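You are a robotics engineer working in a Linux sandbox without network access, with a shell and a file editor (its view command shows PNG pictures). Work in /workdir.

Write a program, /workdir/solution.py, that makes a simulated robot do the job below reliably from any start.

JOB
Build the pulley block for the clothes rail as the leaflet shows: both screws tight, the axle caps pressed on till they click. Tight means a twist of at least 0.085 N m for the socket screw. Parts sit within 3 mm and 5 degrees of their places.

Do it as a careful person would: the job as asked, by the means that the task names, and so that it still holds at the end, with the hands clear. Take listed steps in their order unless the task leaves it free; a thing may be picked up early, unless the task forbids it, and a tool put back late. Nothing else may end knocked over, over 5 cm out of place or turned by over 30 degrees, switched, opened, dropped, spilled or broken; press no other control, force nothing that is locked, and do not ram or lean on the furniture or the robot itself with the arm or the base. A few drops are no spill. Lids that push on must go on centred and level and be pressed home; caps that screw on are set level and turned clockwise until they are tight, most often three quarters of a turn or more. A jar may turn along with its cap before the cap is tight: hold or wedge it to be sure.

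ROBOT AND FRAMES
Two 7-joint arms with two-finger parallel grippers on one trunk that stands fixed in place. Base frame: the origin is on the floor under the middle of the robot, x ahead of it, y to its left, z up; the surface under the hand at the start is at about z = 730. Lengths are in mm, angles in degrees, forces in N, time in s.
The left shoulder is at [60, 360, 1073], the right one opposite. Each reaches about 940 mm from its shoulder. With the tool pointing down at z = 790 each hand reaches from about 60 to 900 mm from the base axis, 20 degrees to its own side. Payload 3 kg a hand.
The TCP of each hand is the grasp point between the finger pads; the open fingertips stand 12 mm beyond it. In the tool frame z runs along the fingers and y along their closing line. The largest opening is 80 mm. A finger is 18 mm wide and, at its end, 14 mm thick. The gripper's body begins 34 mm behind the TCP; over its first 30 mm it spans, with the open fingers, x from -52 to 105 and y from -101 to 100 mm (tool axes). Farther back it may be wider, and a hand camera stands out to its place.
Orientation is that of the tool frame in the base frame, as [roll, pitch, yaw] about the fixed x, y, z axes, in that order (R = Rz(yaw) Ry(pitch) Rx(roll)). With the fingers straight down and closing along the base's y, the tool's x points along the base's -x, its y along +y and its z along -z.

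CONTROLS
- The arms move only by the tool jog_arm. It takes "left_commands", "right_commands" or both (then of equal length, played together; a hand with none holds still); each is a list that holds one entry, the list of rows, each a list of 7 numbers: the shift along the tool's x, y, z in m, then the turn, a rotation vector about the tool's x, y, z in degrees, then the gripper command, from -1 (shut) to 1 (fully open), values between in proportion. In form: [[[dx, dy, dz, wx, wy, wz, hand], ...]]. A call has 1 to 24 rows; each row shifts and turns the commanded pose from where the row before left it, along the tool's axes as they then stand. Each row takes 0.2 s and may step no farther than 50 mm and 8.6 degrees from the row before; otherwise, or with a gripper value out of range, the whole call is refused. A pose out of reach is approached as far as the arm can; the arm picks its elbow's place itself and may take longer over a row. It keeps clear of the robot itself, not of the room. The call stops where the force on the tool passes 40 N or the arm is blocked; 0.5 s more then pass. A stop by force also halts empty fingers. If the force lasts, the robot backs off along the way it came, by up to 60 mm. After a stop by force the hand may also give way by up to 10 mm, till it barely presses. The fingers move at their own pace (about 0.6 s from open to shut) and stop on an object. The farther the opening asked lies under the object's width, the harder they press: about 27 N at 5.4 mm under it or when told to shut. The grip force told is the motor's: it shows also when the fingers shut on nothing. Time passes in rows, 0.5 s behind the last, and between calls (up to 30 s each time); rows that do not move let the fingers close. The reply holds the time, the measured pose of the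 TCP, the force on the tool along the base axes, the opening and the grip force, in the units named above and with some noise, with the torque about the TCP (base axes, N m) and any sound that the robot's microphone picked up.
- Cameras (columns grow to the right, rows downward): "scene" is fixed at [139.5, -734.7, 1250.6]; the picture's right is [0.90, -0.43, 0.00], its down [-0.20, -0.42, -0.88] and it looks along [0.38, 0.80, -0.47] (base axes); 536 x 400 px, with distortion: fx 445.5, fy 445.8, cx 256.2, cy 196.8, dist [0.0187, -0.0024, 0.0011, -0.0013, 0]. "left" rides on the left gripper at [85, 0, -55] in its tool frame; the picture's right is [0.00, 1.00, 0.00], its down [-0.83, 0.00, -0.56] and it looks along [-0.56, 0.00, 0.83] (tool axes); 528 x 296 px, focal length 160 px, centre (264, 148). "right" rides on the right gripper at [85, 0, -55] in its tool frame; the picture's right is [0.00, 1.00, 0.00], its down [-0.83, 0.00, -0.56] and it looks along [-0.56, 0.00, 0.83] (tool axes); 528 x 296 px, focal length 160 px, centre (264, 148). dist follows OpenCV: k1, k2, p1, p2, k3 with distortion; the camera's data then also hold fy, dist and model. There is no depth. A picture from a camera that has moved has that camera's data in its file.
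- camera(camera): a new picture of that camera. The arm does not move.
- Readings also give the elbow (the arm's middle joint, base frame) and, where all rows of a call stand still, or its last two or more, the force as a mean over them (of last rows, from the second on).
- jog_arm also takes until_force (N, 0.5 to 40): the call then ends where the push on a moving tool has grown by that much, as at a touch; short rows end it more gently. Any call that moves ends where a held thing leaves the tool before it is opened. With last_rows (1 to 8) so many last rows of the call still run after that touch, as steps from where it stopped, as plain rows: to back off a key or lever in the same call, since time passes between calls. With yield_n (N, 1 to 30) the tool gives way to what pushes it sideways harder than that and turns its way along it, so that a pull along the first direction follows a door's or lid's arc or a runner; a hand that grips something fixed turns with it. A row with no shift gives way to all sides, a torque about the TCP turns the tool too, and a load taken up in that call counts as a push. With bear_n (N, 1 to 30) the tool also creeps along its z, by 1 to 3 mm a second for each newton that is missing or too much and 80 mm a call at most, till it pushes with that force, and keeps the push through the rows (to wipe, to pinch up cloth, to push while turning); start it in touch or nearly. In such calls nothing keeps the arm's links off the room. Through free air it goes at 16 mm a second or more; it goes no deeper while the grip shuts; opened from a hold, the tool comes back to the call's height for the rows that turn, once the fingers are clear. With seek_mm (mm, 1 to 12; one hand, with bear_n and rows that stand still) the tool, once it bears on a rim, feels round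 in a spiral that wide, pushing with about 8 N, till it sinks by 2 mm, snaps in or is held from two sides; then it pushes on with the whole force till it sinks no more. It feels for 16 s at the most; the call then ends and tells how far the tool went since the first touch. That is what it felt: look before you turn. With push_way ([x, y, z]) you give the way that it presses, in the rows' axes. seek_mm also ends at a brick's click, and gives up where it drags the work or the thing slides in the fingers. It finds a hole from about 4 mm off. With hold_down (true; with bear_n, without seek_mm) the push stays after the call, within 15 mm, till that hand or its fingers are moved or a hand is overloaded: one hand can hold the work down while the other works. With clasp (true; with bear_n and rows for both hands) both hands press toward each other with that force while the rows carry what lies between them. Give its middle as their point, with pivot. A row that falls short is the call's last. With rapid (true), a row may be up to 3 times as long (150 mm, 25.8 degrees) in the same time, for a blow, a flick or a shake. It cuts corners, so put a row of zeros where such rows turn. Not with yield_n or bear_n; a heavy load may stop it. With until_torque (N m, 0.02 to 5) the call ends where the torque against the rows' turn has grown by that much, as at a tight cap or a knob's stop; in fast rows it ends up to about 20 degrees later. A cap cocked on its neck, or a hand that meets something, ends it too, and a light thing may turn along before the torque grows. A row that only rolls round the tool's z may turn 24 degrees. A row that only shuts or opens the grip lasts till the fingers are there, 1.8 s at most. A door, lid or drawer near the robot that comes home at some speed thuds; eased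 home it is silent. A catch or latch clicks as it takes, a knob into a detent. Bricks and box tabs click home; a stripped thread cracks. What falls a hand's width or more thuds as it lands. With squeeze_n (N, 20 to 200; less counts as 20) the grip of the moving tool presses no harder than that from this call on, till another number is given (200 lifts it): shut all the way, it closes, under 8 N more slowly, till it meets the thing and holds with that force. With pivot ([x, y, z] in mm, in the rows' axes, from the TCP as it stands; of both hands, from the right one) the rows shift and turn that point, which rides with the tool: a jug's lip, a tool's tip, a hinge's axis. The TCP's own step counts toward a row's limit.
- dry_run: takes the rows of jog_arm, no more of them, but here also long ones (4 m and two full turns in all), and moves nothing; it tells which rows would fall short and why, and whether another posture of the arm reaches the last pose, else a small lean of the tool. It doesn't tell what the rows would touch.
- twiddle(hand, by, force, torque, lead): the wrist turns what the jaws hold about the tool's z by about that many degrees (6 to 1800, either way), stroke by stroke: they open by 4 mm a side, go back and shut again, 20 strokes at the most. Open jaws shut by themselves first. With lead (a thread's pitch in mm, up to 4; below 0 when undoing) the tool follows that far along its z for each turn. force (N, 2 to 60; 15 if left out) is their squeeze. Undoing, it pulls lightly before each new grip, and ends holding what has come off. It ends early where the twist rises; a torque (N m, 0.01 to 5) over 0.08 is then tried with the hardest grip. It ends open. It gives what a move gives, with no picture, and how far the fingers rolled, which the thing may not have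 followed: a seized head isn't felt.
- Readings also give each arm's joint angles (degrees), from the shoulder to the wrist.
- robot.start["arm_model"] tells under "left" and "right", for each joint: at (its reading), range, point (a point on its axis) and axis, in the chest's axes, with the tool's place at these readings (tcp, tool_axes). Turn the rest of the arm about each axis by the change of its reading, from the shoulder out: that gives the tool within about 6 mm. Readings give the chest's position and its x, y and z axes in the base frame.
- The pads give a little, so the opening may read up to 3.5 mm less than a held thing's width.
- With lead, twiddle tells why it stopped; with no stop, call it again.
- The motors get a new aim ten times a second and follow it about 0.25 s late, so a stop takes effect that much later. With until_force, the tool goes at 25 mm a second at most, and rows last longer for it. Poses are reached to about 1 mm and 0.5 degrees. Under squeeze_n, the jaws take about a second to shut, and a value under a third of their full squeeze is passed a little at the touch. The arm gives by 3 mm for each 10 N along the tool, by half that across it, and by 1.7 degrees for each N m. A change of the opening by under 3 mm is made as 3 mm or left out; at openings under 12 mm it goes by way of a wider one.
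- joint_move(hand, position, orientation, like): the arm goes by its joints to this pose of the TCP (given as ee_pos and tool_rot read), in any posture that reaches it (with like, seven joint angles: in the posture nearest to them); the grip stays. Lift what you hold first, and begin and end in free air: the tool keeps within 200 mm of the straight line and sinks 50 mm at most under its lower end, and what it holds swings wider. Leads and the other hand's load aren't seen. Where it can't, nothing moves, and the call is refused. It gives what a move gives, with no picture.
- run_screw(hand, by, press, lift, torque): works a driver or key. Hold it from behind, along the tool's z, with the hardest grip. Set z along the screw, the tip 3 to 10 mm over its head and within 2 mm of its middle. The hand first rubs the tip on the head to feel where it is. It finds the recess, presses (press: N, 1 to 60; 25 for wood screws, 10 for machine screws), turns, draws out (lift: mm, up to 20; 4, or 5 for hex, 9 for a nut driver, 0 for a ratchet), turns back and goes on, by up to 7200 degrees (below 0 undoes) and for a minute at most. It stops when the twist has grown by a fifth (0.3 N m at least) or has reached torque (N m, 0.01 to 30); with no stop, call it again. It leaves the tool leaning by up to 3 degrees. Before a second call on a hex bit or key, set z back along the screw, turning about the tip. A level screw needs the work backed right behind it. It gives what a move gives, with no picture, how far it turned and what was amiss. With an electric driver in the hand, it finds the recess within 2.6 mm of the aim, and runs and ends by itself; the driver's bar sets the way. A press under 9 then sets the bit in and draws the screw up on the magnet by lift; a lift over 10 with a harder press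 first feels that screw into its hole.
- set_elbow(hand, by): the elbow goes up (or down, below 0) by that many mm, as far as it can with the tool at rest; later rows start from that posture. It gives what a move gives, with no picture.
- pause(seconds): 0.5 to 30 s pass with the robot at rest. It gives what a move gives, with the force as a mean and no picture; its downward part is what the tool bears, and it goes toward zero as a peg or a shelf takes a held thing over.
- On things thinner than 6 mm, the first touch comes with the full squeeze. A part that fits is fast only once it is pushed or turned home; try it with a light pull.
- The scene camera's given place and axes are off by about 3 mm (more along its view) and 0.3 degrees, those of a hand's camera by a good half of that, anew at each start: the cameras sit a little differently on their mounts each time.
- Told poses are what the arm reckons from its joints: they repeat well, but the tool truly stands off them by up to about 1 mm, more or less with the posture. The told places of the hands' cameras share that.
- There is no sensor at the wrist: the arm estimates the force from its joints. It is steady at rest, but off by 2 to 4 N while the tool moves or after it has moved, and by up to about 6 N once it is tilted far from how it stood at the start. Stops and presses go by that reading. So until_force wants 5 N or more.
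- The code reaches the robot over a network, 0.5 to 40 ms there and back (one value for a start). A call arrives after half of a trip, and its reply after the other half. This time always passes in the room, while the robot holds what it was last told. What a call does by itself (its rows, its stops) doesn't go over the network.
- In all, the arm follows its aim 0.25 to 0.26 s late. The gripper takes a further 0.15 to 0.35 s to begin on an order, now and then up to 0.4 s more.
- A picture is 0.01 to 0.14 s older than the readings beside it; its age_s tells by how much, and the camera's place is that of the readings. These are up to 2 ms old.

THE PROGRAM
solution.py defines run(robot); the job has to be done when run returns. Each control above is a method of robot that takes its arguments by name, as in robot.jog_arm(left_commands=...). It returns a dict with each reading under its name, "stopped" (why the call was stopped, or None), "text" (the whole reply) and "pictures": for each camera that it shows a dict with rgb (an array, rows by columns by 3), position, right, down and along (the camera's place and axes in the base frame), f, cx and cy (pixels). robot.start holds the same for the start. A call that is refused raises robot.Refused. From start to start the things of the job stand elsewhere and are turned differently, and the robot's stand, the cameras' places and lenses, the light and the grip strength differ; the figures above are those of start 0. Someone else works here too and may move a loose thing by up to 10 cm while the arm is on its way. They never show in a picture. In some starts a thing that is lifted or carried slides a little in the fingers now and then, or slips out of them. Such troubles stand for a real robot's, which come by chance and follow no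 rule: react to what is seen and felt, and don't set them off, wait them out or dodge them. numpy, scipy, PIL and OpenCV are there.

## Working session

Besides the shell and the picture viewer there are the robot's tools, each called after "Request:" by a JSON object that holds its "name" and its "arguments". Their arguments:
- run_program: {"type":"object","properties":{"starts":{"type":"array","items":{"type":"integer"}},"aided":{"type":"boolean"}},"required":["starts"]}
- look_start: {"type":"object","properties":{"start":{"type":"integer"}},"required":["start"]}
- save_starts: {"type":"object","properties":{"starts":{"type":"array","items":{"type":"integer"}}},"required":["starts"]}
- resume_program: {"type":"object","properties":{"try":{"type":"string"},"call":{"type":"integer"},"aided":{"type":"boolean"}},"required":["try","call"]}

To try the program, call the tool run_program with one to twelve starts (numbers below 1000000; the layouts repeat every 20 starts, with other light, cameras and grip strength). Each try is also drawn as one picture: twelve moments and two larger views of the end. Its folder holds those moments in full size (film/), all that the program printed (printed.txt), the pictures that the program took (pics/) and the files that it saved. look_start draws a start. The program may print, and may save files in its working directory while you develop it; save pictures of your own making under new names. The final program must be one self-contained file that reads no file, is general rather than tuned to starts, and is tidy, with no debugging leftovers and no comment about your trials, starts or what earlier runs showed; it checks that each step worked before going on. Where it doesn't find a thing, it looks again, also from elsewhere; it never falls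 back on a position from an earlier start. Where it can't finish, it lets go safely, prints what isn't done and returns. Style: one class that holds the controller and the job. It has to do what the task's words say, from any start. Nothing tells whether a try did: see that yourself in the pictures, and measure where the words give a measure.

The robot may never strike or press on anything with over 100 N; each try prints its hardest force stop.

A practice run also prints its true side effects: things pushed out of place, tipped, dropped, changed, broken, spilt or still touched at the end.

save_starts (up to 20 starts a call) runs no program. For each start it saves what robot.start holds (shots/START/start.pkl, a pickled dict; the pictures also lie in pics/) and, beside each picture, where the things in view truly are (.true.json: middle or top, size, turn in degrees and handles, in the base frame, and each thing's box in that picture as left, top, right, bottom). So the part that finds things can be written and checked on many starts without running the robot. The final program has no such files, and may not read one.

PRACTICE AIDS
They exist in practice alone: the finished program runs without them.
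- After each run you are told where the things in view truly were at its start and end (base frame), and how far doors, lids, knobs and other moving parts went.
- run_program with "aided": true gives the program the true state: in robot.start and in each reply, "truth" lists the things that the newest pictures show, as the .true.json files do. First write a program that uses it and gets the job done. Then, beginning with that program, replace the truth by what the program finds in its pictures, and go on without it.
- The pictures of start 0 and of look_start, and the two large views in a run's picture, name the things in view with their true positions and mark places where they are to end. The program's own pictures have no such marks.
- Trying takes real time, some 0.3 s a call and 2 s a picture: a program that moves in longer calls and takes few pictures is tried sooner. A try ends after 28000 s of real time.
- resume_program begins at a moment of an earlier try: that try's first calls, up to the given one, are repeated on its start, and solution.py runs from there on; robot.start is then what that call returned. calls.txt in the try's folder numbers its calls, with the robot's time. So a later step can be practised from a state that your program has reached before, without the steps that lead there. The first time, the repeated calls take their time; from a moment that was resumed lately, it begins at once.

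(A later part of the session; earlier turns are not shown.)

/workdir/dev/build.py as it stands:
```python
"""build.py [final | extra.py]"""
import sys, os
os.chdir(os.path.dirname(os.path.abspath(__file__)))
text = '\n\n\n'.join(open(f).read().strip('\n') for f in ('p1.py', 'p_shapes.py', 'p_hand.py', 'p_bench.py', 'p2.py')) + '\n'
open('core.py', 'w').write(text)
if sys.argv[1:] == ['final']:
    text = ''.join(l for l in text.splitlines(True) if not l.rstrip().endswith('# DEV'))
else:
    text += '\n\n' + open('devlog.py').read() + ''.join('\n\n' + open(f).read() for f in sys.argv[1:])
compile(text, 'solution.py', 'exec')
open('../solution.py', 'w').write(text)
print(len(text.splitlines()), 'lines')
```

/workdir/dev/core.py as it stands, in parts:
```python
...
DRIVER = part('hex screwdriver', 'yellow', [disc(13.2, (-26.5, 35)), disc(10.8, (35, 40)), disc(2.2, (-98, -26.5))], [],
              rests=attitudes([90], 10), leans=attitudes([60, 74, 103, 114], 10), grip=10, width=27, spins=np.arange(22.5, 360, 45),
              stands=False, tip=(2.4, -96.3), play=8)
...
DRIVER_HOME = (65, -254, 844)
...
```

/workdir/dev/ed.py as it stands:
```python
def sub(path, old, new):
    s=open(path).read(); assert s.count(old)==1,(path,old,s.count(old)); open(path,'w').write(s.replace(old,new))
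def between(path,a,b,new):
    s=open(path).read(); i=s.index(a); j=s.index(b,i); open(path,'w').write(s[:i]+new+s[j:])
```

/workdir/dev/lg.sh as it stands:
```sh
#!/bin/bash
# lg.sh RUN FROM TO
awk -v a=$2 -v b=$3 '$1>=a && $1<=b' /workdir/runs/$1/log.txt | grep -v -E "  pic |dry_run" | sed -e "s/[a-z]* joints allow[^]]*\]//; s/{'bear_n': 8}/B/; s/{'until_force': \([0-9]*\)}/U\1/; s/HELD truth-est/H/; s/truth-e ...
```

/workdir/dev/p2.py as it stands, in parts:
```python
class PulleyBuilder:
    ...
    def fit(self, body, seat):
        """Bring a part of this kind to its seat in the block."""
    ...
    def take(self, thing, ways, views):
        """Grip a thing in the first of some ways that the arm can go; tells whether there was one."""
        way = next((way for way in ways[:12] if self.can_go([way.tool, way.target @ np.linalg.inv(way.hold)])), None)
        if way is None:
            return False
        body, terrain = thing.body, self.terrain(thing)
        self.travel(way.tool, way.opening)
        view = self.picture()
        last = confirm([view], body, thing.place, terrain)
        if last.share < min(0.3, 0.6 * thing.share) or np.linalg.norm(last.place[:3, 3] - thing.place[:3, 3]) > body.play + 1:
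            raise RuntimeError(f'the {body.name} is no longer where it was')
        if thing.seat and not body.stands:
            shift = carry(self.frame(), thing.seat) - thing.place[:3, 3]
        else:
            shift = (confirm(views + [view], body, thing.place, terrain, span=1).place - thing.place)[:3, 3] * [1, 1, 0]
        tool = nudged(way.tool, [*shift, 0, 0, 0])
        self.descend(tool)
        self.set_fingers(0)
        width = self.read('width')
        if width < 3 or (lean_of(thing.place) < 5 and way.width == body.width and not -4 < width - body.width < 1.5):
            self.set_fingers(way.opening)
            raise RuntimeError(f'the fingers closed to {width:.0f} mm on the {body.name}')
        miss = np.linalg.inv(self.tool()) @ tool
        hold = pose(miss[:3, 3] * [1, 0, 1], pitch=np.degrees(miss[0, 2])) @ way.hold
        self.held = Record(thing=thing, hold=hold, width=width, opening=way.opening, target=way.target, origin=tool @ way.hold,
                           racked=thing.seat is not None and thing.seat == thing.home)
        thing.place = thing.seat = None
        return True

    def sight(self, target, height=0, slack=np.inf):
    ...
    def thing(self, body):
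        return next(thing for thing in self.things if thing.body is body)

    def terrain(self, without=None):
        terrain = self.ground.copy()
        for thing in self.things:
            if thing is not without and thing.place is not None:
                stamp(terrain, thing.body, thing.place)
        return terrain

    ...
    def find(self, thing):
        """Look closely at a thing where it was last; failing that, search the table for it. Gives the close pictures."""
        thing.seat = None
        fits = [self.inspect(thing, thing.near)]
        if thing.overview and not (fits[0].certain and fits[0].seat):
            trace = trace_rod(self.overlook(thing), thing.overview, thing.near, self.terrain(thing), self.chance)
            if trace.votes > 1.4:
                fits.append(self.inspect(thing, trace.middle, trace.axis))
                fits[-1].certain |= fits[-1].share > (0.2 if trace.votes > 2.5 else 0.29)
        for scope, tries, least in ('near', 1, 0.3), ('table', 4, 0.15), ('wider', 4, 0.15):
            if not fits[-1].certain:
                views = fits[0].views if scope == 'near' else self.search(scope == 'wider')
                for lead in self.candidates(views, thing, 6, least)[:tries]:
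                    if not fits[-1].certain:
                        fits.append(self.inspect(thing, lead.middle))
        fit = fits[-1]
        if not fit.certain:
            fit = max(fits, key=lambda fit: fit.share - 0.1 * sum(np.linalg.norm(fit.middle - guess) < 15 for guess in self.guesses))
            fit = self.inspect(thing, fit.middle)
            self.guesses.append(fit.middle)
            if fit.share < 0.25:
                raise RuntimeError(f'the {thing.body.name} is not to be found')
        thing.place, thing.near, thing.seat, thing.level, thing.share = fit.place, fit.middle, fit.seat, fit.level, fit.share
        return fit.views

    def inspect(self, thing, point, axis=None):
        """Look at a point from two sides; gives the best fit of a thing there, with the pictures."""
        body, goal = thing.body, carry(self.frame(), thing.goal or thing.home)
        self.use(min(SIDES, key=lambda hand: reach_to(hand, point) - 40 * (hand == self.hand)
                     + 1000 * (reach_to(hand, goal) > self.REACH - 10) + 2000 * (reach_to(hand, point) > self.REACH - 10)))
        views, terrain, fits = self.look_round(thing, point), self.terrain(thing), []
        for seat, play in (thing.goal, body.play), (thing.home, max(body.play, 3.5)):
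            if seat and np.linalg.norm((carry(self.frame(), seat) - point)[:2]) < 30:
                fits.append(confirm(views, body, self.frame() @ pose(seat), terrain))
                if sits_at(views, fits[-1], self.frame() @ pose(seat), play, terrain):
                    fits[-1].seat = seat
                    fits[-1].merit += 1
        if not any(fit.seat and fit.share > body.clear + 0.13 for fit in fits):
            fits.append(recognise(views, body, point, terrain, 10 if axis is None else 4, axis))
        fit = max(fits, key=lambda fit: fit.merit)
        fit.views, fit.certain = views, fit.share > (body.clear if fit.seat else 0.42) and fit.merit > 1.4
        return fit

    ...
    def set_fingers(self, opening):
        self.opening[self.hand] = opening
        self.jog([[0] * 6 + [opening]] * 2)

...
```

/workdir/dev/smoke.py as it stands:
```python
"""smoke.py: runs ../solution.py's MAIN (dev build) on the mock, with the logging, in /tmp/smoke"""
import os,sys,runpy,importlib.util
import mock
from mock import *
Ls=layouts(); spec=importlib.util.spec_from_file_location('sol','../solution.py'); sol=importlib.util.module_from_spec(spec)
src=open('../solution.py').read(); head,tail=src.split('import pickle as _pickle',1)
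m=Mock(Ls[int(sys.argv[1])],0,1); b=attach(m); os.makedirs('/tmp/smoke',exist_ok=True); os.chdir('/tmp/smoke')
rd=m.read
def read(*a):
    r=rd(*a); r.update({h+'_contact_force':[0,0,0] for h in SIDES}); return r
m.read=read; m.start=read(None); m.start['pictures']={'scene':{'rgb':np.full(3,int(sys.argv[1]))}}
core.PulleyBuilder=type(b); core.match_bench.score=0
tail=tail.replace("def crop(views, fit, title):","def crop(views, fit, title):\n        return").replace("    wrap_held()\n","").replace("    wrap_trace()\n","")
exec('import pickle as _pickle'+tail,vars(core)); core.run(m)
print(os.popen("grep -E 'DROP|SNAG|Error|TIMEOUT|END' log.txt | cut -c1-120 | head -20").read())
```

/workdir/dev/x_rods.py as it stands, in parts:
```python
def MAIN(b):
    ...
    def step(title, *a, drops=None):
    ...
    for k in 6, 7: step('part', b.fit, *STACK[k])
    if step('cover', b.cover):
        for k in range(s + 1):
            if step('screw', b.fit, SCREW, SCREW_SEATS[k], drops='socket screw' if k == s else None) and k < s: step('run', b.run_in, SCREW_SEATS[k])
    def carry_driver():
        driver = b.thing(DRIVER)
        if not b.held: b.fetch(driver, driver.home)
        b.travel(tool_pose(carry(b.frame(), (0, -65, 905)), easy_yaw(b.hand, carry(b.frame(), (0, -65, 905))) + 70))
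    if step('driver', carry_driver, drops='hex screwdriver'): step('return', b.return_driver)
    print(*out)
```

```bash
cd /workdir/dev; ./lg.sh 026_start171 14 150 190 | head -110; ls ../runs/026_start171
```

```text
 14 21.3 r 14 [621. -3.2 830.6] [89.8 -0.1 -0.3] F [0.7, -0.7, 1.3] w 80.0 
 15 21.3 mount [1.5 0.7 -0.5] frame [573.1 -0.7] -0.07 T [1.9 -0.3 0. ] tilt 0 yaw -90 score 0.7332451145750282
 16 23.3 r 1 [620.9 -3.5 840.3] [89.8 -0.1 -0.3] F [2.1, 0.1, 0.1] w 80.0 
 17 27.8 r 20 [330. -449.4 1000.9] [0.3 -0.1 -0.3] F [2.6, 0.0, 0.8] w 80.0 
 17 27.8 CALIBRATE left
 18 30.4 l 10 [532.9 337.3 959.9] [0. -0. -0.] F [-0.3, 0.1, 0.1] w 80.0 
 20 32.5 l 8 [642.6 196.5 950.4] [0. -0. -0.] F [-0.4, -0.6, 0.0] w 80.0 
 22 34.9 l 9 [442.4 167.6 949.8] [0. -0. -0.] F [1.0, -0.5, 1.3] w 80.0 
 24 37.6 l 11 [621. -3.5 829.9] [70.1 0.1 0.2] F [-1.0, -0.4, 0.1] w 80.0 
 26 40.4 l 11 [656.6 -3.3 830.1] [-0.1 0.2 0. ] F [-0.1, 0.3, 1.1] w 80.0 
 28 43.7 l 14 [621.3 -3.4 830.8] [-89.9 0. -0.1] F [-0.5, 0.6, 1.2] w 80.0 
 29 43.7 mount [0.3 -1.5 -0.3] frame [575.6 -0.6] -0.07 T [-0.6 -0.4 -0. ] tilt 0 yaw -90 score 0.7332451145750282
 29 43.7 SPOT_LOOSE_PARTS left 
 29 43.7 recognise 2 hanging eye [496.4 -44.3 753.1] moved share 0.69 merit 8.0 [(0, 8.0), (8, 6.1), (11, 4.5)] T [0.6 -0.7 -0.1] tilt 0 yaw -40
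 29 43.7 recognise 2 hanging eye [438.9 -273.8 757. ] moved lean 90 share 0.19 merit -2.1 [(90, -2.3), (90, -2.3), (90, -2.3)] T [58.1 228.8 -4. ] tilt 0 yaw -40
 29 43.7 recognise 2 large sheave [793.2 210.9 867.8] moved lean 49 share 0.27 merit -0.4 [(90, -0.5), (14, -0.8), (13, -0.9)] T [-152.2 100.1 -123.8] tilt 16 yaw -142
 29 43.7 recognise 2 large sheave [641.5 311. 744.1] moved lean 14 share 0.61 merit 4.9 [(14, 4.9), (14, 4.9), (13, 3.8)] T [-0.5 -0. -0.1] tilt 16 yaw -142
 29 43.7 recognise 2 large sheave [675.3 -48.5 788.3] moved lean 59 share 0.17 merit -2.1 [(40, -2.6), (47, -2.7), (38, -2.8)] T [-34.3 359.5 -44.3] tilt 16 yaw -142
 29 43.7 recognise 2 large sheave [759.5 -179.8 799.8] moved lean 90 share 0.36 merit 0.7 [(90, 0.1), (49, -0.9), (48, -0.9)] T [-118.5 490.8 -55.8] tilt 16 yaw -142
 29 43.7 recognise 2 large sheave [676.5 -21. 787.4] moved lean 58 share 0.22 merit -1.2 [(46, -2.8), (48, -2.9), (90, -3.0)] T [-35.5 332. -43.4] tilt 16 yaw -142
 29 43.7 recognise 2 large sheave [791.5 -182. 857.4] moved lean 90 share 0.35 merit 0.6 [(90, 0.6), (90, 0.1), (52, -0.6)] T [-150.5 493. -113.4] tilt 16 yaw -142
 29 43.7 recognise 2 large sheave [663.1 -12.6 778. ] moved lean 12 share 0.21 merit -1.7 [(14, -1.8), (13, -1.8), (15, -1.9)] T [-22.1 323.6 -34. ] tilt 16 yaw -142
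 29 43.7 recognise 2 small sheave [686.5 226.4 749.5] moved share 0.79 merit 7.5 [(90, 3.2), (90, 3.2), (90, 3.2)] T [-0.5 -0.4 -0.5] tilt 0 yaw 158
 29 43.7 recognise 2 small sheave [706.5 227.2 753.3] moved lean 14 share 0.29 merit -0.2 [(13, -0.2), (14, -0.3), (16, -0.3)] T [-20.5 -1.2 -4.3] tilt 0 yaw 158
 29 43.7 recognise 2 small sheave [694.1 239. 749.5] moved share 0.37 merit 1.1 [(90, -1.0), (90, -1.5), (90, -1.6)] T [-8.1 -13. -0.5] tilt 0 yaw 158
 29 43.7 recognise 2 small sheave [677.2 212.3 762. ] moved lean 90 share 0.30 merit -0.0 [(90, -0.3), (90, -0.3), (90, -0.5)] T [8.8 13.7 -13. ] tilt 0 yaw 158
 29 43.7 recognise 2 small sheave [692.7 212. 749.4] moved share 0.31 merit 0.1 [(90, -1.0), (90, -1.1), (90, -1.2)] T [-6.7 14. -0.4] tilt 0 yaw 158
 29 43.7 recognise 2 small sheave [669. 229.6 761.9] moved lean 90 share 0.44 merit 2.2 [(90, 1.8), (90, 1.4), (90, 1.2)] T [17. -3.6 -12.9] tilt 0 yaw 158
 29 43.7 recognise 2 spacer [436.2 -272.6 753.1] moved share 0.76 merit 6.1 [(90, 2.1), (90, 2.0), (90, 1.9)] T [1.8 -0.4 -0.1] tilt 0 yaw 135
 29 43.7 recognise 2 spacer [436.2 -272.5 753.1] moved share 0.76 merit 6.1 [(90, 0.9), (90, 0.7), (90, 0.4)] T [1.8 -0.5 -0.1] tilt 0 yaw 135
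 29 43.7 recognise 2 spacer [445.5 -281.1 753. ] moved lean 60 share 0.39 merit 1.1 [(62, 1.1), (65, 0.4), (29, 0.1)] T [-7.5 8.1 0. ] tilt 0 yaw 135
 29 43.7 recognise 2 spacer [444.7 -272.2 751.8] moved lean 90 share 0.35 merit 0.6 [(0, 0.5), (90, 0.4), (90, 0.4)] T [-6.7 -0.8 1.2] tilt 0 yaw 135
 29 43.7 recognise 2 spacer [806.6 198.5 870.2] moved lean 20 share 0.36 merit 0.5 [(23, 0.2), (30, -0.3), (25, -0.6)] T [-368.6 -471.5 -117.2] tilt 0 yaw 135
 29 43.7 recognise 2 spacer [784.5 174.4 812.7] moved lean 26 share 0.20 merit -0.9 [(26, -1.0), (64, -1.0), (23, -1.2)] T [-346.5 -447.4 -59.7] tilt 0 yaw 135
 29 43.7 recognise 2 spacer [792.2 15.9 842.6] moved lean 30 share 0.18 merit -1.0 [(30, -1.2), (28, -1.2), (59, -1.2)] T [-354.2 -288.9 -89.6] tilt 0 yaw 135
 29 43.7 recognise 2 flanged bush [400.7 160.3 750.6] moved share 0.72 merit 6.5 [(180, 4.2), (104, 3.5), (104, 3.4)] T [1.3 -0.3 0.4] tilt 0 yaw -24
 29 43.7 recognise 2 flanged bush [388.7 37.3 750.6] moved share 0.67 merit 5.8 [(104, 3.7), (104, 3.6), (104, 3.6)] T [1.3 -0.3 0.4] tilt 0 yaw -90
 29 43.7 recognise 2 flanged bush [382.2 37.3 752.1] moved lean 104 share 0.42 merit 1.7 [(104, 1.6), (104, 1.5), (104, 0.8)] T [7.8 -0.3 -1.1] tilt 0 yaw -90
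 29 43.7 recognise 2 flanged bush [397.6 151.5 752. ] moved lean 104 share 0.52 merit 3.2 [(104, 3.0), (104, 2.9), (104, 2.7)] T [4.4 8.5 -1. ] tilt 0 yaw -24
 29 43.7 recognise 2 flanged bush [387.3 31.7 751.8] moved lean 104 share 0.54 merit 3.6 [(104, 3.4), (104, 3.1), (104, 3.0)] T [2.7 5.3 -0.8] tilt 0 yaw -90
 29 43.7 recognise 2 flanged bush [387.2 49. 750.9] moved share 0.35 merit 0.8 [(104, 0.7), (104, 0.6), (104, 0.6)] T [2.8 -12. 0.1] tilt 0 yaw -90
 29 43.7 recognise 2 flanged bush [404.7 168.9 752. ] moved lean 104 share 0.49 merit 2.1 [(104, 1.1), (104, 0.5), (104, -0.3)] T [-2.7 -8.9 -1. ] tilt 0 yaw -24
 29 43.7 recognise 2 flanged bush [403.1 151.6 752. ] moved lean 104 share 0.45 merit 1.6 [(104, 1.5), (104, -0.3), (104, -0.4)] T [-1.1 8.4 -1. ] tilt 0 yaw -24
 29 43.7 recognise 2 axle cap [522.9 44.9 748.6] moved share 0.70 merit 4.2 [(90, 3.5), (90, 3.5), (90, 3.4)] T [-0.9 0.1 -0.6] tilt 0 yaw 129
 29 43.7 recognise 2 axle cap [453.2 -136.3 748.6] moved share 0.80 merit 5.7 [(90, 4.7), (90, 4.7), (90, 4.5)] T [1.8 -0.7 -0.6] tilt 0 yaw -125
 29 43.7 recognise 2 axle cap [779.5 67.5 805.6] moved lean 59 share 0.32 merit 0.1 [(117, 0.1), (90, -0.0), (122, -0.1)] T [-257.5 -22.5 -57.6] tilt 0 yaw 129
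 29 43.7 recognise 2 axle cap [632. -234.8 753.8] moved lean 63 share 0.27 merit -0.3 [(90, -0.5), (59, -0.6), (90, -0.7)] T [-177. 97.8 -5.8] tilt 0 yaw -125
 29 43.7 recognise 2 axle cap [783.6 176.6 808.6] moved lean 151 share 0.23 merit -0.5 [(151, -0.7), (32, -0.7), (29, -0.9)] T [-261.6 -131.6 -60.6] tilt 0 yaw 129
 29 43.7 recognise 2 axle cap [520.5 41. 751.3] moved lean 90 share 0.62 merit 3.4 [(90, 2.5), (90, 2.5), (90, 2.4)] T [1.5 4. -3.3] tilt 0 yaw 129
 29 43.7 recognise 2 axle cap [651.8 89.4 762.3] moved lean 147 share 0.36 merit 0.5 [(116, 0.4), (150, 0.4), (29, 0.4)] T [-129.8 -44.4 -14.3] tilt 0 yaw 129
 29 43.7 recognise 2 axle cap [676.4 246.2 763.3] moved lean 90 share 0.33 merit 0.3 [(90, 0.3), (115, 0.1), (90, 0.1)] T [-154.4 -201.2 -15.3] tilt 0 yaw 129
 29 43.7 FIT left axle (0, 25, 769)
 29 43.7 OVERLOOK left axle
 30 78.3 l 20 [542.5 73. 875.9] [47.2 -0.1 -0.2] F [0.8, 0.3, 0.6] w 23.6 
 32 81.4 l 13 [537.6 111.1 875. ] [-32.6 -0.1 0.3] F [0.0, -0.2, 1.4] w 23.6 
 34 84.6 l 13 [575.1 122.4 875.3] [-112.9 0.1 0. ] F [0.0, 0.2, 0.4] w 23.6 
 36 87.8 l 13 [592.4 88.8 875. ] [-192.9 0.1 -0.1] F [-0.9, -0.6, -0.3] w 23.6 
 37 87.8 FIND left axle
 38 90.2 l 9 [523. 143.7 822.6] [-141.8 -0.1 0.1] F [0.2, -0.6, 0.9] w 23.6 
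 40 93.2 l 12 [564.7 132.8 823. ] [-66.6 -0.1 -0. ] F [-1.1, -1.2, -0.9] w 23.6 
 41 93.2 confirm 2 axle [550.6 165.6 768.9] moved [-0.1 0.1 -0.1] share 0.35 merit 0.6 T [-0.6 -0.6 0.1] tilt 0 yaw -90
 41 93.2 recognise 2 axle [548. 177.3 781.8] moved lean 55 share 0.29 merit -0.1 [(77, -0.4), (47, -0.8), (55, -0.8)] T [2. -12.3 -12.8] tilt 0 yaw -90
 41 93.2 OVERLOOK left axle
 42 98.8 l 17 [542.4 72.9 876.4] [47.3 -0.1 -0.1] F [0.4, 1.3, 0.5] w 23.6 
 44 102.0 l 13 [538. 110.9 875.2] [-32.6 -0.1 -0. ] F [0.2, -0.4, 0.1] w 23.6 
 46 105.2 l 13 [574.8 122.3 875.3] [-112.8 -0.2 0.1] F [-0.2, 0.9, -0.3] w 23.6 
 48 108.4 l 13 [592. 89. 876.3] [-192.6 -0.1 -0.2] F [-0.9, 0.6, -0.1] w 23.6 
 49 108.4 trace [307.5 142.4 749.9] lean 49 yaw 145 score 1.14 T [187.5 22.6 19.1] tilt 0 yaw -90 truth-est [237.5 -307.4 19.1] tilt 0 yaw -90
 49 108.4 recognise 2 axle [484.2 276.8 753.4] moved lean 71 share 0.15 merit -1.8 [(72, -1.9), (55, -2.0), (39, -2.0)] T [10.8 -111.8 15.6] tilt 0 yaw -90
 49 108.4 recognise 2 axle [769.8 22.7 794.1] moved lean 53 share 0.49 merit 1.1 [(0, 1.1), (39, 0.6), (40, 0.5)] T [-219.8 142.3 -25.1] tilt 0 yaw -90
 49 108.4 recognise 2 axle [694.9 180.4 746.9] moved lean 90 share 0.03 merit -2.9 [(90, -2.9), (90, -2.9), (90, -3.0)] T [-144.9 -15.4 22.1] tilt 0 yaw -90
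 49 108.4 recognise 2 axle [703.6 136. 765. ] moved share 0.07 merit -2.6 [(90, -2.8), (90, -2.8), (90, -2.8)] T [-153.6 29. 4. ] tilt 0 yaw -90
 49 108.4 recognise 2 axle [375.9 91.1 760.9] moved lean 61 share 0.44 merit 1.7 [(56, -0.4), (90, -0.6), (90, -0.7)] T [119.1 73.9 8.1] tilt 0 yaw -90
 49 108.4 recognise 2 axle [707.6 279.8 762.1] moved lean 40 share 0.00 merit -0.0 [(40, -0.0), (40, -0.0), (40, -0.0)] T [-157.6 -114.8 6.9] tilt 0 yaw -90
 50 115.9 l 11 [342.9 80.5 815.6] [-160.5 -0.1 -0.1] F [0.1, 0.6, 0.3] w 23.6 
 52 118.9 l 12 [379.5 55.9 814.4] [-85.4 -0. 0.2] F [0.3, 0.3, -0.4] w 23.6 
 53 118.9 recognise 2 axle [367.9 91.9 762.3] moved lean 39 share 0.21 merit -1.5 [(58, -1.7), (39, -1.8), (42, -2.2)] T [127.1 73.1 6.7] tilt 0 yaw -90
 53 118.9 SEARCH left 
 54 121.1 l 1 [380. 56.4 827.7] [-85.4 -0.1 0.2] F [0.1, -0.9, -0.8] w 23.6 
 55 124.2 l 13 [533.3 336.8 959.8] [-0.1 0.2 -0.1] F [0.4, -0.3, 0.4] w 23.6 
 57 126.4 l 8 [642.7 195.8 950.2] [-0.1 0.2 -0.1] F [-0.9, 1.1, 0.4] w 23.6 
 59 128.8 l 9 [442.5 167.5 949.2] [-0.1 0.2 -0.1] F [0.1, -0.3, 0.5] w 23.6 
 61 129.6 l 1 [442.6 166.7 954.7] [-0.1 0.2 -0.1] F [-1.1, 0.8, 0.5] w 23.6 
 62 132.6 l 12 [329.1 449.2 1000.1] [0.1 -0.1 -0. ] F [0.0, -1.0, 0.7] w 23.6 
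 63 135.1 r 10 [531.3 -344.2 961.3] [0.1 0.1 -0.1] F [0.7, 0.1, 1.2] w 80.0 
 65 137.4 r 8 [641.3 -202.6 950.4] [0.1 0.2 -0.1] F [0.7, -1.4, 0.7] w 80.0 
 67 139.8 r 9 [441.5 -173.1 951. ] [0. -0.1 -0. ] F [1.7, 0.1, 1.5] w 80.0 
 68 139.8 recognise 2 axle [652.5 311. 746.4] moved lean 52 share 0.48 merit 1.2 [(55, 1.1), (50, 1.0), (52, 0.9)] T [-102.5 -146. 22.6] tilt 0 yaw -90
 68 139.8 recognise 2 axle [636.4 292.4 746.9] moved lean 90 share 0.40 merit 0.9 [(90, 0.6), (90, 0.6), (74, 0.3)] T [-86.4 -127.4 22.1] tilt 0 yaw -90
 68 139.8 recognise 2 axle [378.4 275.4 762.4] moved lean 42 share 0.18 merit -1.0 [(41, -1.1), (55, -1.1), (39, -1.2)] T [116.6 -110.4 6.6] tilt 0 yaw -90
 68 139.8 recognise 2 axle [663.1 289.8 756.6] moved lean 52 share 0.26 merit -0.3 [(40, -0.4), (71, -0.4), (68, -0.6)] T [-113.1 -124.8 12.4] tilt 0 yaw -90
 68 139.8 recognise 2 axle [779.2 188.8 798.6] moved lean 38 share 0.31 merit 0.1 [(51, -0.0), (52, -0.1), (90, -0.3)] T [-229.2 -23.8 -29.6] tilt 0 yaw -90
 68 139.8 recognise 2 axle [769.6 7.1 787.3] moved lean 90 share 0.27 merit -0.3 [(90, -0.3), (77, -0.4), (69, -0.5)] T [-219.6 157.9 -18.3] tilt 0 yaw -90
 69 144.3 r 1 [441.6 -173.2 956.5] [0. -0.1 -0. ] F [1.6, -0.4, 0.5] w 80.0 
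 70 147.2 r 12 [329.5 -449.5 999.6] [0. -0.2 -0. ] F [2.8, 0.2, 1.0] w 80.0 
 71 151.0 l 16 [687.3 308. 800. ] [-4.5 0. 0.2] F [0.2, -2.1, 0.9] w 23.6 
 73 154.0 l 12 [659.8 276.6 800.7] [-79.5 0.2 0.2] F [0.7, 0.5, 0.2] w 23.6 
 74 154.0 recognise 2 axle [650. 310.8 750.2] moved lean 51 share 0.45 merit 1.8 [(57, 1.5), (52, 1.3), (90, 0.5)] T [-100. -145.8 18.8] tilt 0 yaw -90
 74 154.0 TAKE left axle 
 76 159.1 l 11 [635.1 314.1 792. ] [-13.5 4. 0.8] F [0.1, -1.0, -0.2] w 20.8 
 77 159.1 confirm 1 axle [648.1 309.2 750.2] moved [-1.8 -1.6 0. ] lean 51 share 0.63 merit 2.4 T [-98.1 -144.2 18.8] tilt 0 yaw -90
 77 159.1 confirm 3 axle [649.9 310.4 750. ] moved [-0.1 -0.4 -0.2] lean 51 share 0.50 merit 3.0 T [-99.9 -145.4 19. ] tilt 0 yaw -90
 78 160.7 l 5 U7 [635.1 313.7 771.9] [-13.6 4. 0.8] F [-0.6, 1.2, 0.7] w 20.8 
 79 161.8 l 2 [635.1 313.6 771.9] [-13.5 4.2 1.3] F [-0.1, 0.2, 0.5] w 0.0 
 80 163.3 l 2 [635.1 313.6 771.9] [-13.5 4.2 1.3] F [0.0, 0.2, 0.4] w 21.1 
 80 163.3 SNAG RuntimeError('the fingers closed to 0 mm on the axle')
 80 163.3 FIT left axle (0, 25, 769)
 80 163.3 FIND left axle
 81 164.1 l 1 [634.4 313.9 790.4] [-13.6 4.3 1.2] F [-1.1, -0.6, -0.2] w 21.1 
 82 165.4 l 4 [683. 299.1 804.2] [-19.7 -0. -0.1] F [0.3, -0.4, 0.1] w 21.1 
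calls.txt
crops0.jpg
crops1.jpg
crops2.jpg
film
film.png
log.txt
pics
pics.pkl
printed.txt
solution.py
```

```bash
cd /workdir/dev; ./lg.sh 026_start171 80 150 170 | grep -v -E "^ *[0-9]+ [0-9.]+ [lr] " | head -60; cat t_empty.py | head -30
```

```text
 80 163.3 SNAG RuntimeError('the fingers closed to 0 mm on the axle')
 80 163.3 FIT left axle (0, 25, 769)
 80 163.3 FIND left axle
 85 168.8 recognise 2 axle [653.4 307.3 747.6] moved lean 61 share 0.55 merit 2.8 [(75, 2.2), (55, 1.8), (90, 1.5)] T [-103.4 -142.3 21.4] tilt 0 yaw -90
 85 168.8 OVERLOOK left axle
 93 184.6 trace [499.2 163.5 785.6] lean 13 yaw -159 score 1.04 T [-4.2 1.5 -16.6] tilt 0 yaw -90 truth-est [45.8 -328.5 -16.6] tilt 0 yaw -90
 93 184.6 TAKE left axle 
 93 184.6 ways 0 []
 93 184.6 SWEEP left axle
 93 184.6 SNAG RuntimeError('the hand finds no room at the axle')
 93 184.6 FIT left axle (0, 25, 769)
 93 184.6 FIND left axle
 97 195.0 recognise 2 axle [650.4 308.9 747.6] moved lean 52 share 0.47 merit 2.0 [(58, 1.6), (53, 1.6), (79, 0.8)] T [-100.4 -143.9 21.4] tilt 0 yaw -90
 97 195.0 OVERLOOK left axle
 106 209.2 trace [498.2 182.6 763.9] lean 12 yaw 46 score 1.20 T [-3.2 -17.6 5.1] tilt 0 yaw -90 truth-est [46.8 -347.6 5.1] tilt 0 yaw -90
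 106 209.2 TAKE left axle 
 106 209.2 ways 0 []
 106 209.2 SWEEP left axle
 106 209.2 SNAG RuntimeError('the hand finds no room at the axle')
 106 209.2 FIT left axle (0, 25, 769)
 106 209.2 FIND left axle
 110 229.9 recognise 2 axle [650.6 312.4 748.3] moved lean 47 share 0.52 merit 2.5 [(54, 2.4), (51, 2.3), (52, 1.8)] T [-100.6 -147.4 20.7] tilt 0 yaw -90
 110 229.9 OVERLOOK left axle
 119 244.1 trace [497.6 182.2 763.9] lean 11 yaw -127 score 1.38 T [-2.6 -17.2 5.1] tilt 0 yaw -90 truth-est [47.4 -347.2 5.1] tilt 0 yaw -90
 119 244.1 TAKE left axle 
 119 244.1 ways 0 []
 119 244.1 SWEEP left axle
 119 244.1 SNAG RuntimeError('the hand finds no room at the axle')
 119 244.1 FIT left axle (0, 25, 769)
 119 244.1 FIND left axle
 123 263.6 recognise 2 axle [654.7 308. 752.6] moved lean 44 share 0.45 merit 2.0 [(49, 1.8), (41, 1.7), (82, 1.2)] T [-104.7 -143. 16.4] tilt 0 yaw -90
 123 263.6 OVERLOOK left axle
 132 279.4 trace [545.8 186.7 762.8] lean 28 yaw -166 score 1.96 T [4.2 -21.7 6.2] tilt 0 yaw -90 truth-est [-0.8 -351.7 6.2] tilt 0 yaw -90
 136 284.6 confirm 2 axle [550.7 165.1 769.1] moved [-0.1 -0.3 0.1] share 0.61 merit 4.4 T [-0.7 -0.1 -0.1] tilt 0 yaw -90
 136 284.6 TAKE left axle 
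 139 286.8 confirm 1 axle [550.6 164.6 769.1] moved [-0.1 -0.5 -0.1] share 0.64 merit 3.4 T [-0.6 0.4 -0.1] tilt 0 yaw -90
 141 290.3 ways 760 ('cost 3', ([-75.1, -0. , 0. ]), ([-60.1, -0. , 0. ]), 'lean 0')
 141 290.3 INSERT left 
 141 290.3 SIGHT left 
 144 293.4 sight axle tip [0.9 0.1 0. ] lean 0.1 share 0.41 T [-0.8 -0.1 -0.2] tilt 0 yaw -75
 144 293.4 host [0. -0.2 0. ]
 148 300.9 CHECK_SEATED left axle (0, 25, 769)
from rp import *
import sys,collections
R=collections.defaultdict(list)
ALL=STACK+[(UPPER_CHEEK,COVER_SEAT)]+[(SCREW,s) for s in SCREW_SEATS]+[(CAP,s) for s in CAP_SEATS]
for r in sys.argv[1:]:
    P=pics(r); L=open(f'../runs/{r}/log.txt').read().split('\n')
    for i,l in enumerate(L):
        if 'CHECK_SEATED' in l:
            n=int(l.split()[0]); seat=eval(l[l.index('('):]); k=[j for j,(b,s) in enumerate(ALL) if s==seat and b.name in l]
            if not k or k[0]+1>=len(ALL): continue
            p=P[min(x for x in P if x>n)]; V=view(p); b,s=ALL[k[0]+1]
            f=confirm([V],b,p['frame']@pose(s),terrain(p)); R[b.name].append('%.2f/%.1f'%(f.share,np.linalg.norm(f.place[:3,3]-carry(p['frame'],s))))
for k,v in R.items(): print(k,' '.join(v).replace('0.','.'))
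```

```bash
cd /workdir/runs; grep -h -E "confirm 2 (axle|socket screw|hex screwdriver) " 02[456]_*/log.txt | grep -v "axle cap" | sed -E 's/.*confirm 2 ([a-z ]*) +\[.*share ([0-9.]*) merit ([-0-9.]*) +(truth-est|T) *\[ *([-0-9.]*) +([-0-9.]*) +([-0-9.]*) *\].*/\1|\2|\3|\5|\6|\7/' | python3 -c "
import sys,collections,numpy as np
d=collections.defaultdict(list)
for l in sys.stdin:
    p=l.strip().split('|')
    if len(p)!=6: continue
    there=np.linalg.norm([float(x) for x in p[3:]])<6
    d[p[0].strip(),there].append(float(p[1]))
for k,v in sorted(d.items()): print(k,len(v),sorted(v)[:14] if k[1] else sorted(v)[-14:])
"
```

```text
('axle', np.True_) 77 [0.35, 0.39, 0.39, 0.43, 0.44, 0.45, 0.45, 0.45, 0.45, 0.46, 0.46, 0.46, 0.47, 0.47]
('hex screwdriver', np.True_) 77 [0.44, 0.44, 0.46, 0.46, 0.47, 0.47, 0.47, 0.47, 0.47, 0.47, 0.47, 0.47, 0.48, 0.48]
('socket screw', np.False_) 5 [0.16, 0.17, 0.18, 0.18, 0.19]
('socket screw', np.True_) 77 [0.44, 0.48, 0.49, 0.5, 0.52, 0.53, 0.53, 0.53, 0.53, 0.54, 0.54, 0.54, 0.54, 0.55]
```

```bash
cd /workdir/dev; cp p2.py p2_v6.py; cp p1.py p1_v6.py; cat > /tmp/e.py <<'E'
from ed import *
sub('p2.py', """        thing.seat = None
        fits = [self.inspect(thing, thing.near)]
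""", """        untouched, thing.seat = self.racked(thing), None
        fits = [self.inspect(thing, thing.near)]
        fits[0].certain |= untouched and fits[0].seat == thing.home and fits[0].share > 0.28
""")
sub('p2.py', """                           racked=thing.seat is not None and thing.seat == thing.home)""", """                           racked=self.racked(thing))""")
sub('p2.py', """    def terrain(self, without=None):""", """    def racked(self, thing):
        return thing.seat is not None and thing.seat == thing.home

    def doubts(self, fit):
        \"\"\"How often the place of a fit was only a guess, or held nothing for the fingers.\"\"\"
        return 0 if fit.seat else sum(np.linalg.norm(fit.middle - guess) < 15 for guess in self.guesses)

    def terrain(self, without=None):""")
sub('p2.py', """key=lambda fit: fit.share - 0.1 * sum(np.linalg.norm(fit.middle - guess) < 15 for guess in self.guesses))""", """key=lambda fit: fit.share - 0.1 * self.doubts(fit))""")
sub('p2.py', """(body.clear if fit.seat else 0.42) and fit.merit > 1.4""", """(body.clear if fit.seat else 0.42 + 0.12 * self.doubts(fit)) and fit.merit > 1.4""")
sub('p2.py', """            self.set_fingers(way.opening)
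            raise RuntimeError(f'the fingers closed""", """            self.set_fingers(way.opening)
            self.guesses.append(thing.near)
            raise RuntimeError(f'the fingers closed""")
sub('x_rods.py', "step('return', b.return_driver)", "step('return', b.fit, DRIVER, DRIVER_HOME)")
E
PYTHONPATH=. python3 /tmp/e.py; diff p2_v6.py p2.py; python3 build.py; timeout 550 python3 smoke.py 3
```

```text
212a213
>             self.guesses.append(thing.near)
217c218
<                            racked=thing.seat is not None and thing.seat == thing.home)
---
>                            racked=self.racked(thing))
441a443,449
>     def racked(self, thing):
>         return thing.seat is not None and thing.seat == thing.home
> 
>     def doubts(self, fit):
>         """How often the place of a fit was only a guess, or held nothing for the fingers."""
>         return 0 if fit.seat else sum(np.linalg.norm(fit.middle - guess) < 15 for guess in self.guesses)
> 
547c555
<         thing.seat = None
---
>         untouched, thing.seat = self.racked(thing), None
548a557
>         fits[0].certain |= untouched and fits[0].seat == thing.home and fits[0].share > 0.28
562c571
<             fit = max(fits, key=lambda fit: fit.share - 0.1 * sum(np.linalg.norm(fit.middle - guess) < 15 for guess in self.guesses))
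---
>             fit = max(fits, key=lambda fit: fit.share - 0.1 * self.doubts(fit))
585c594
<         fit.views, fit.certain = views, fit.share > (body.clear if fit.seat else 0.42) and fit.merit > 1.4
---
>         fit.views, fit.certain = views, fit.share > (body.clear if fit.seat else 0.42 + 0.12 * self.doubts(fit)) and fit.merit > 1.4
1484 lines
The pulley block is built.
 281  569.9 END cpu 13
```

```bash
cd /workdir/dev; python3 build.py final; cd ..; python3 -m pyflakes solution.py 2>&1 | head; grep -n -i -E "truth|debug|open\(|pickle|DEV" solution.py | head
```

```text
1365 lines
python3.13: No module named pyflakes
```

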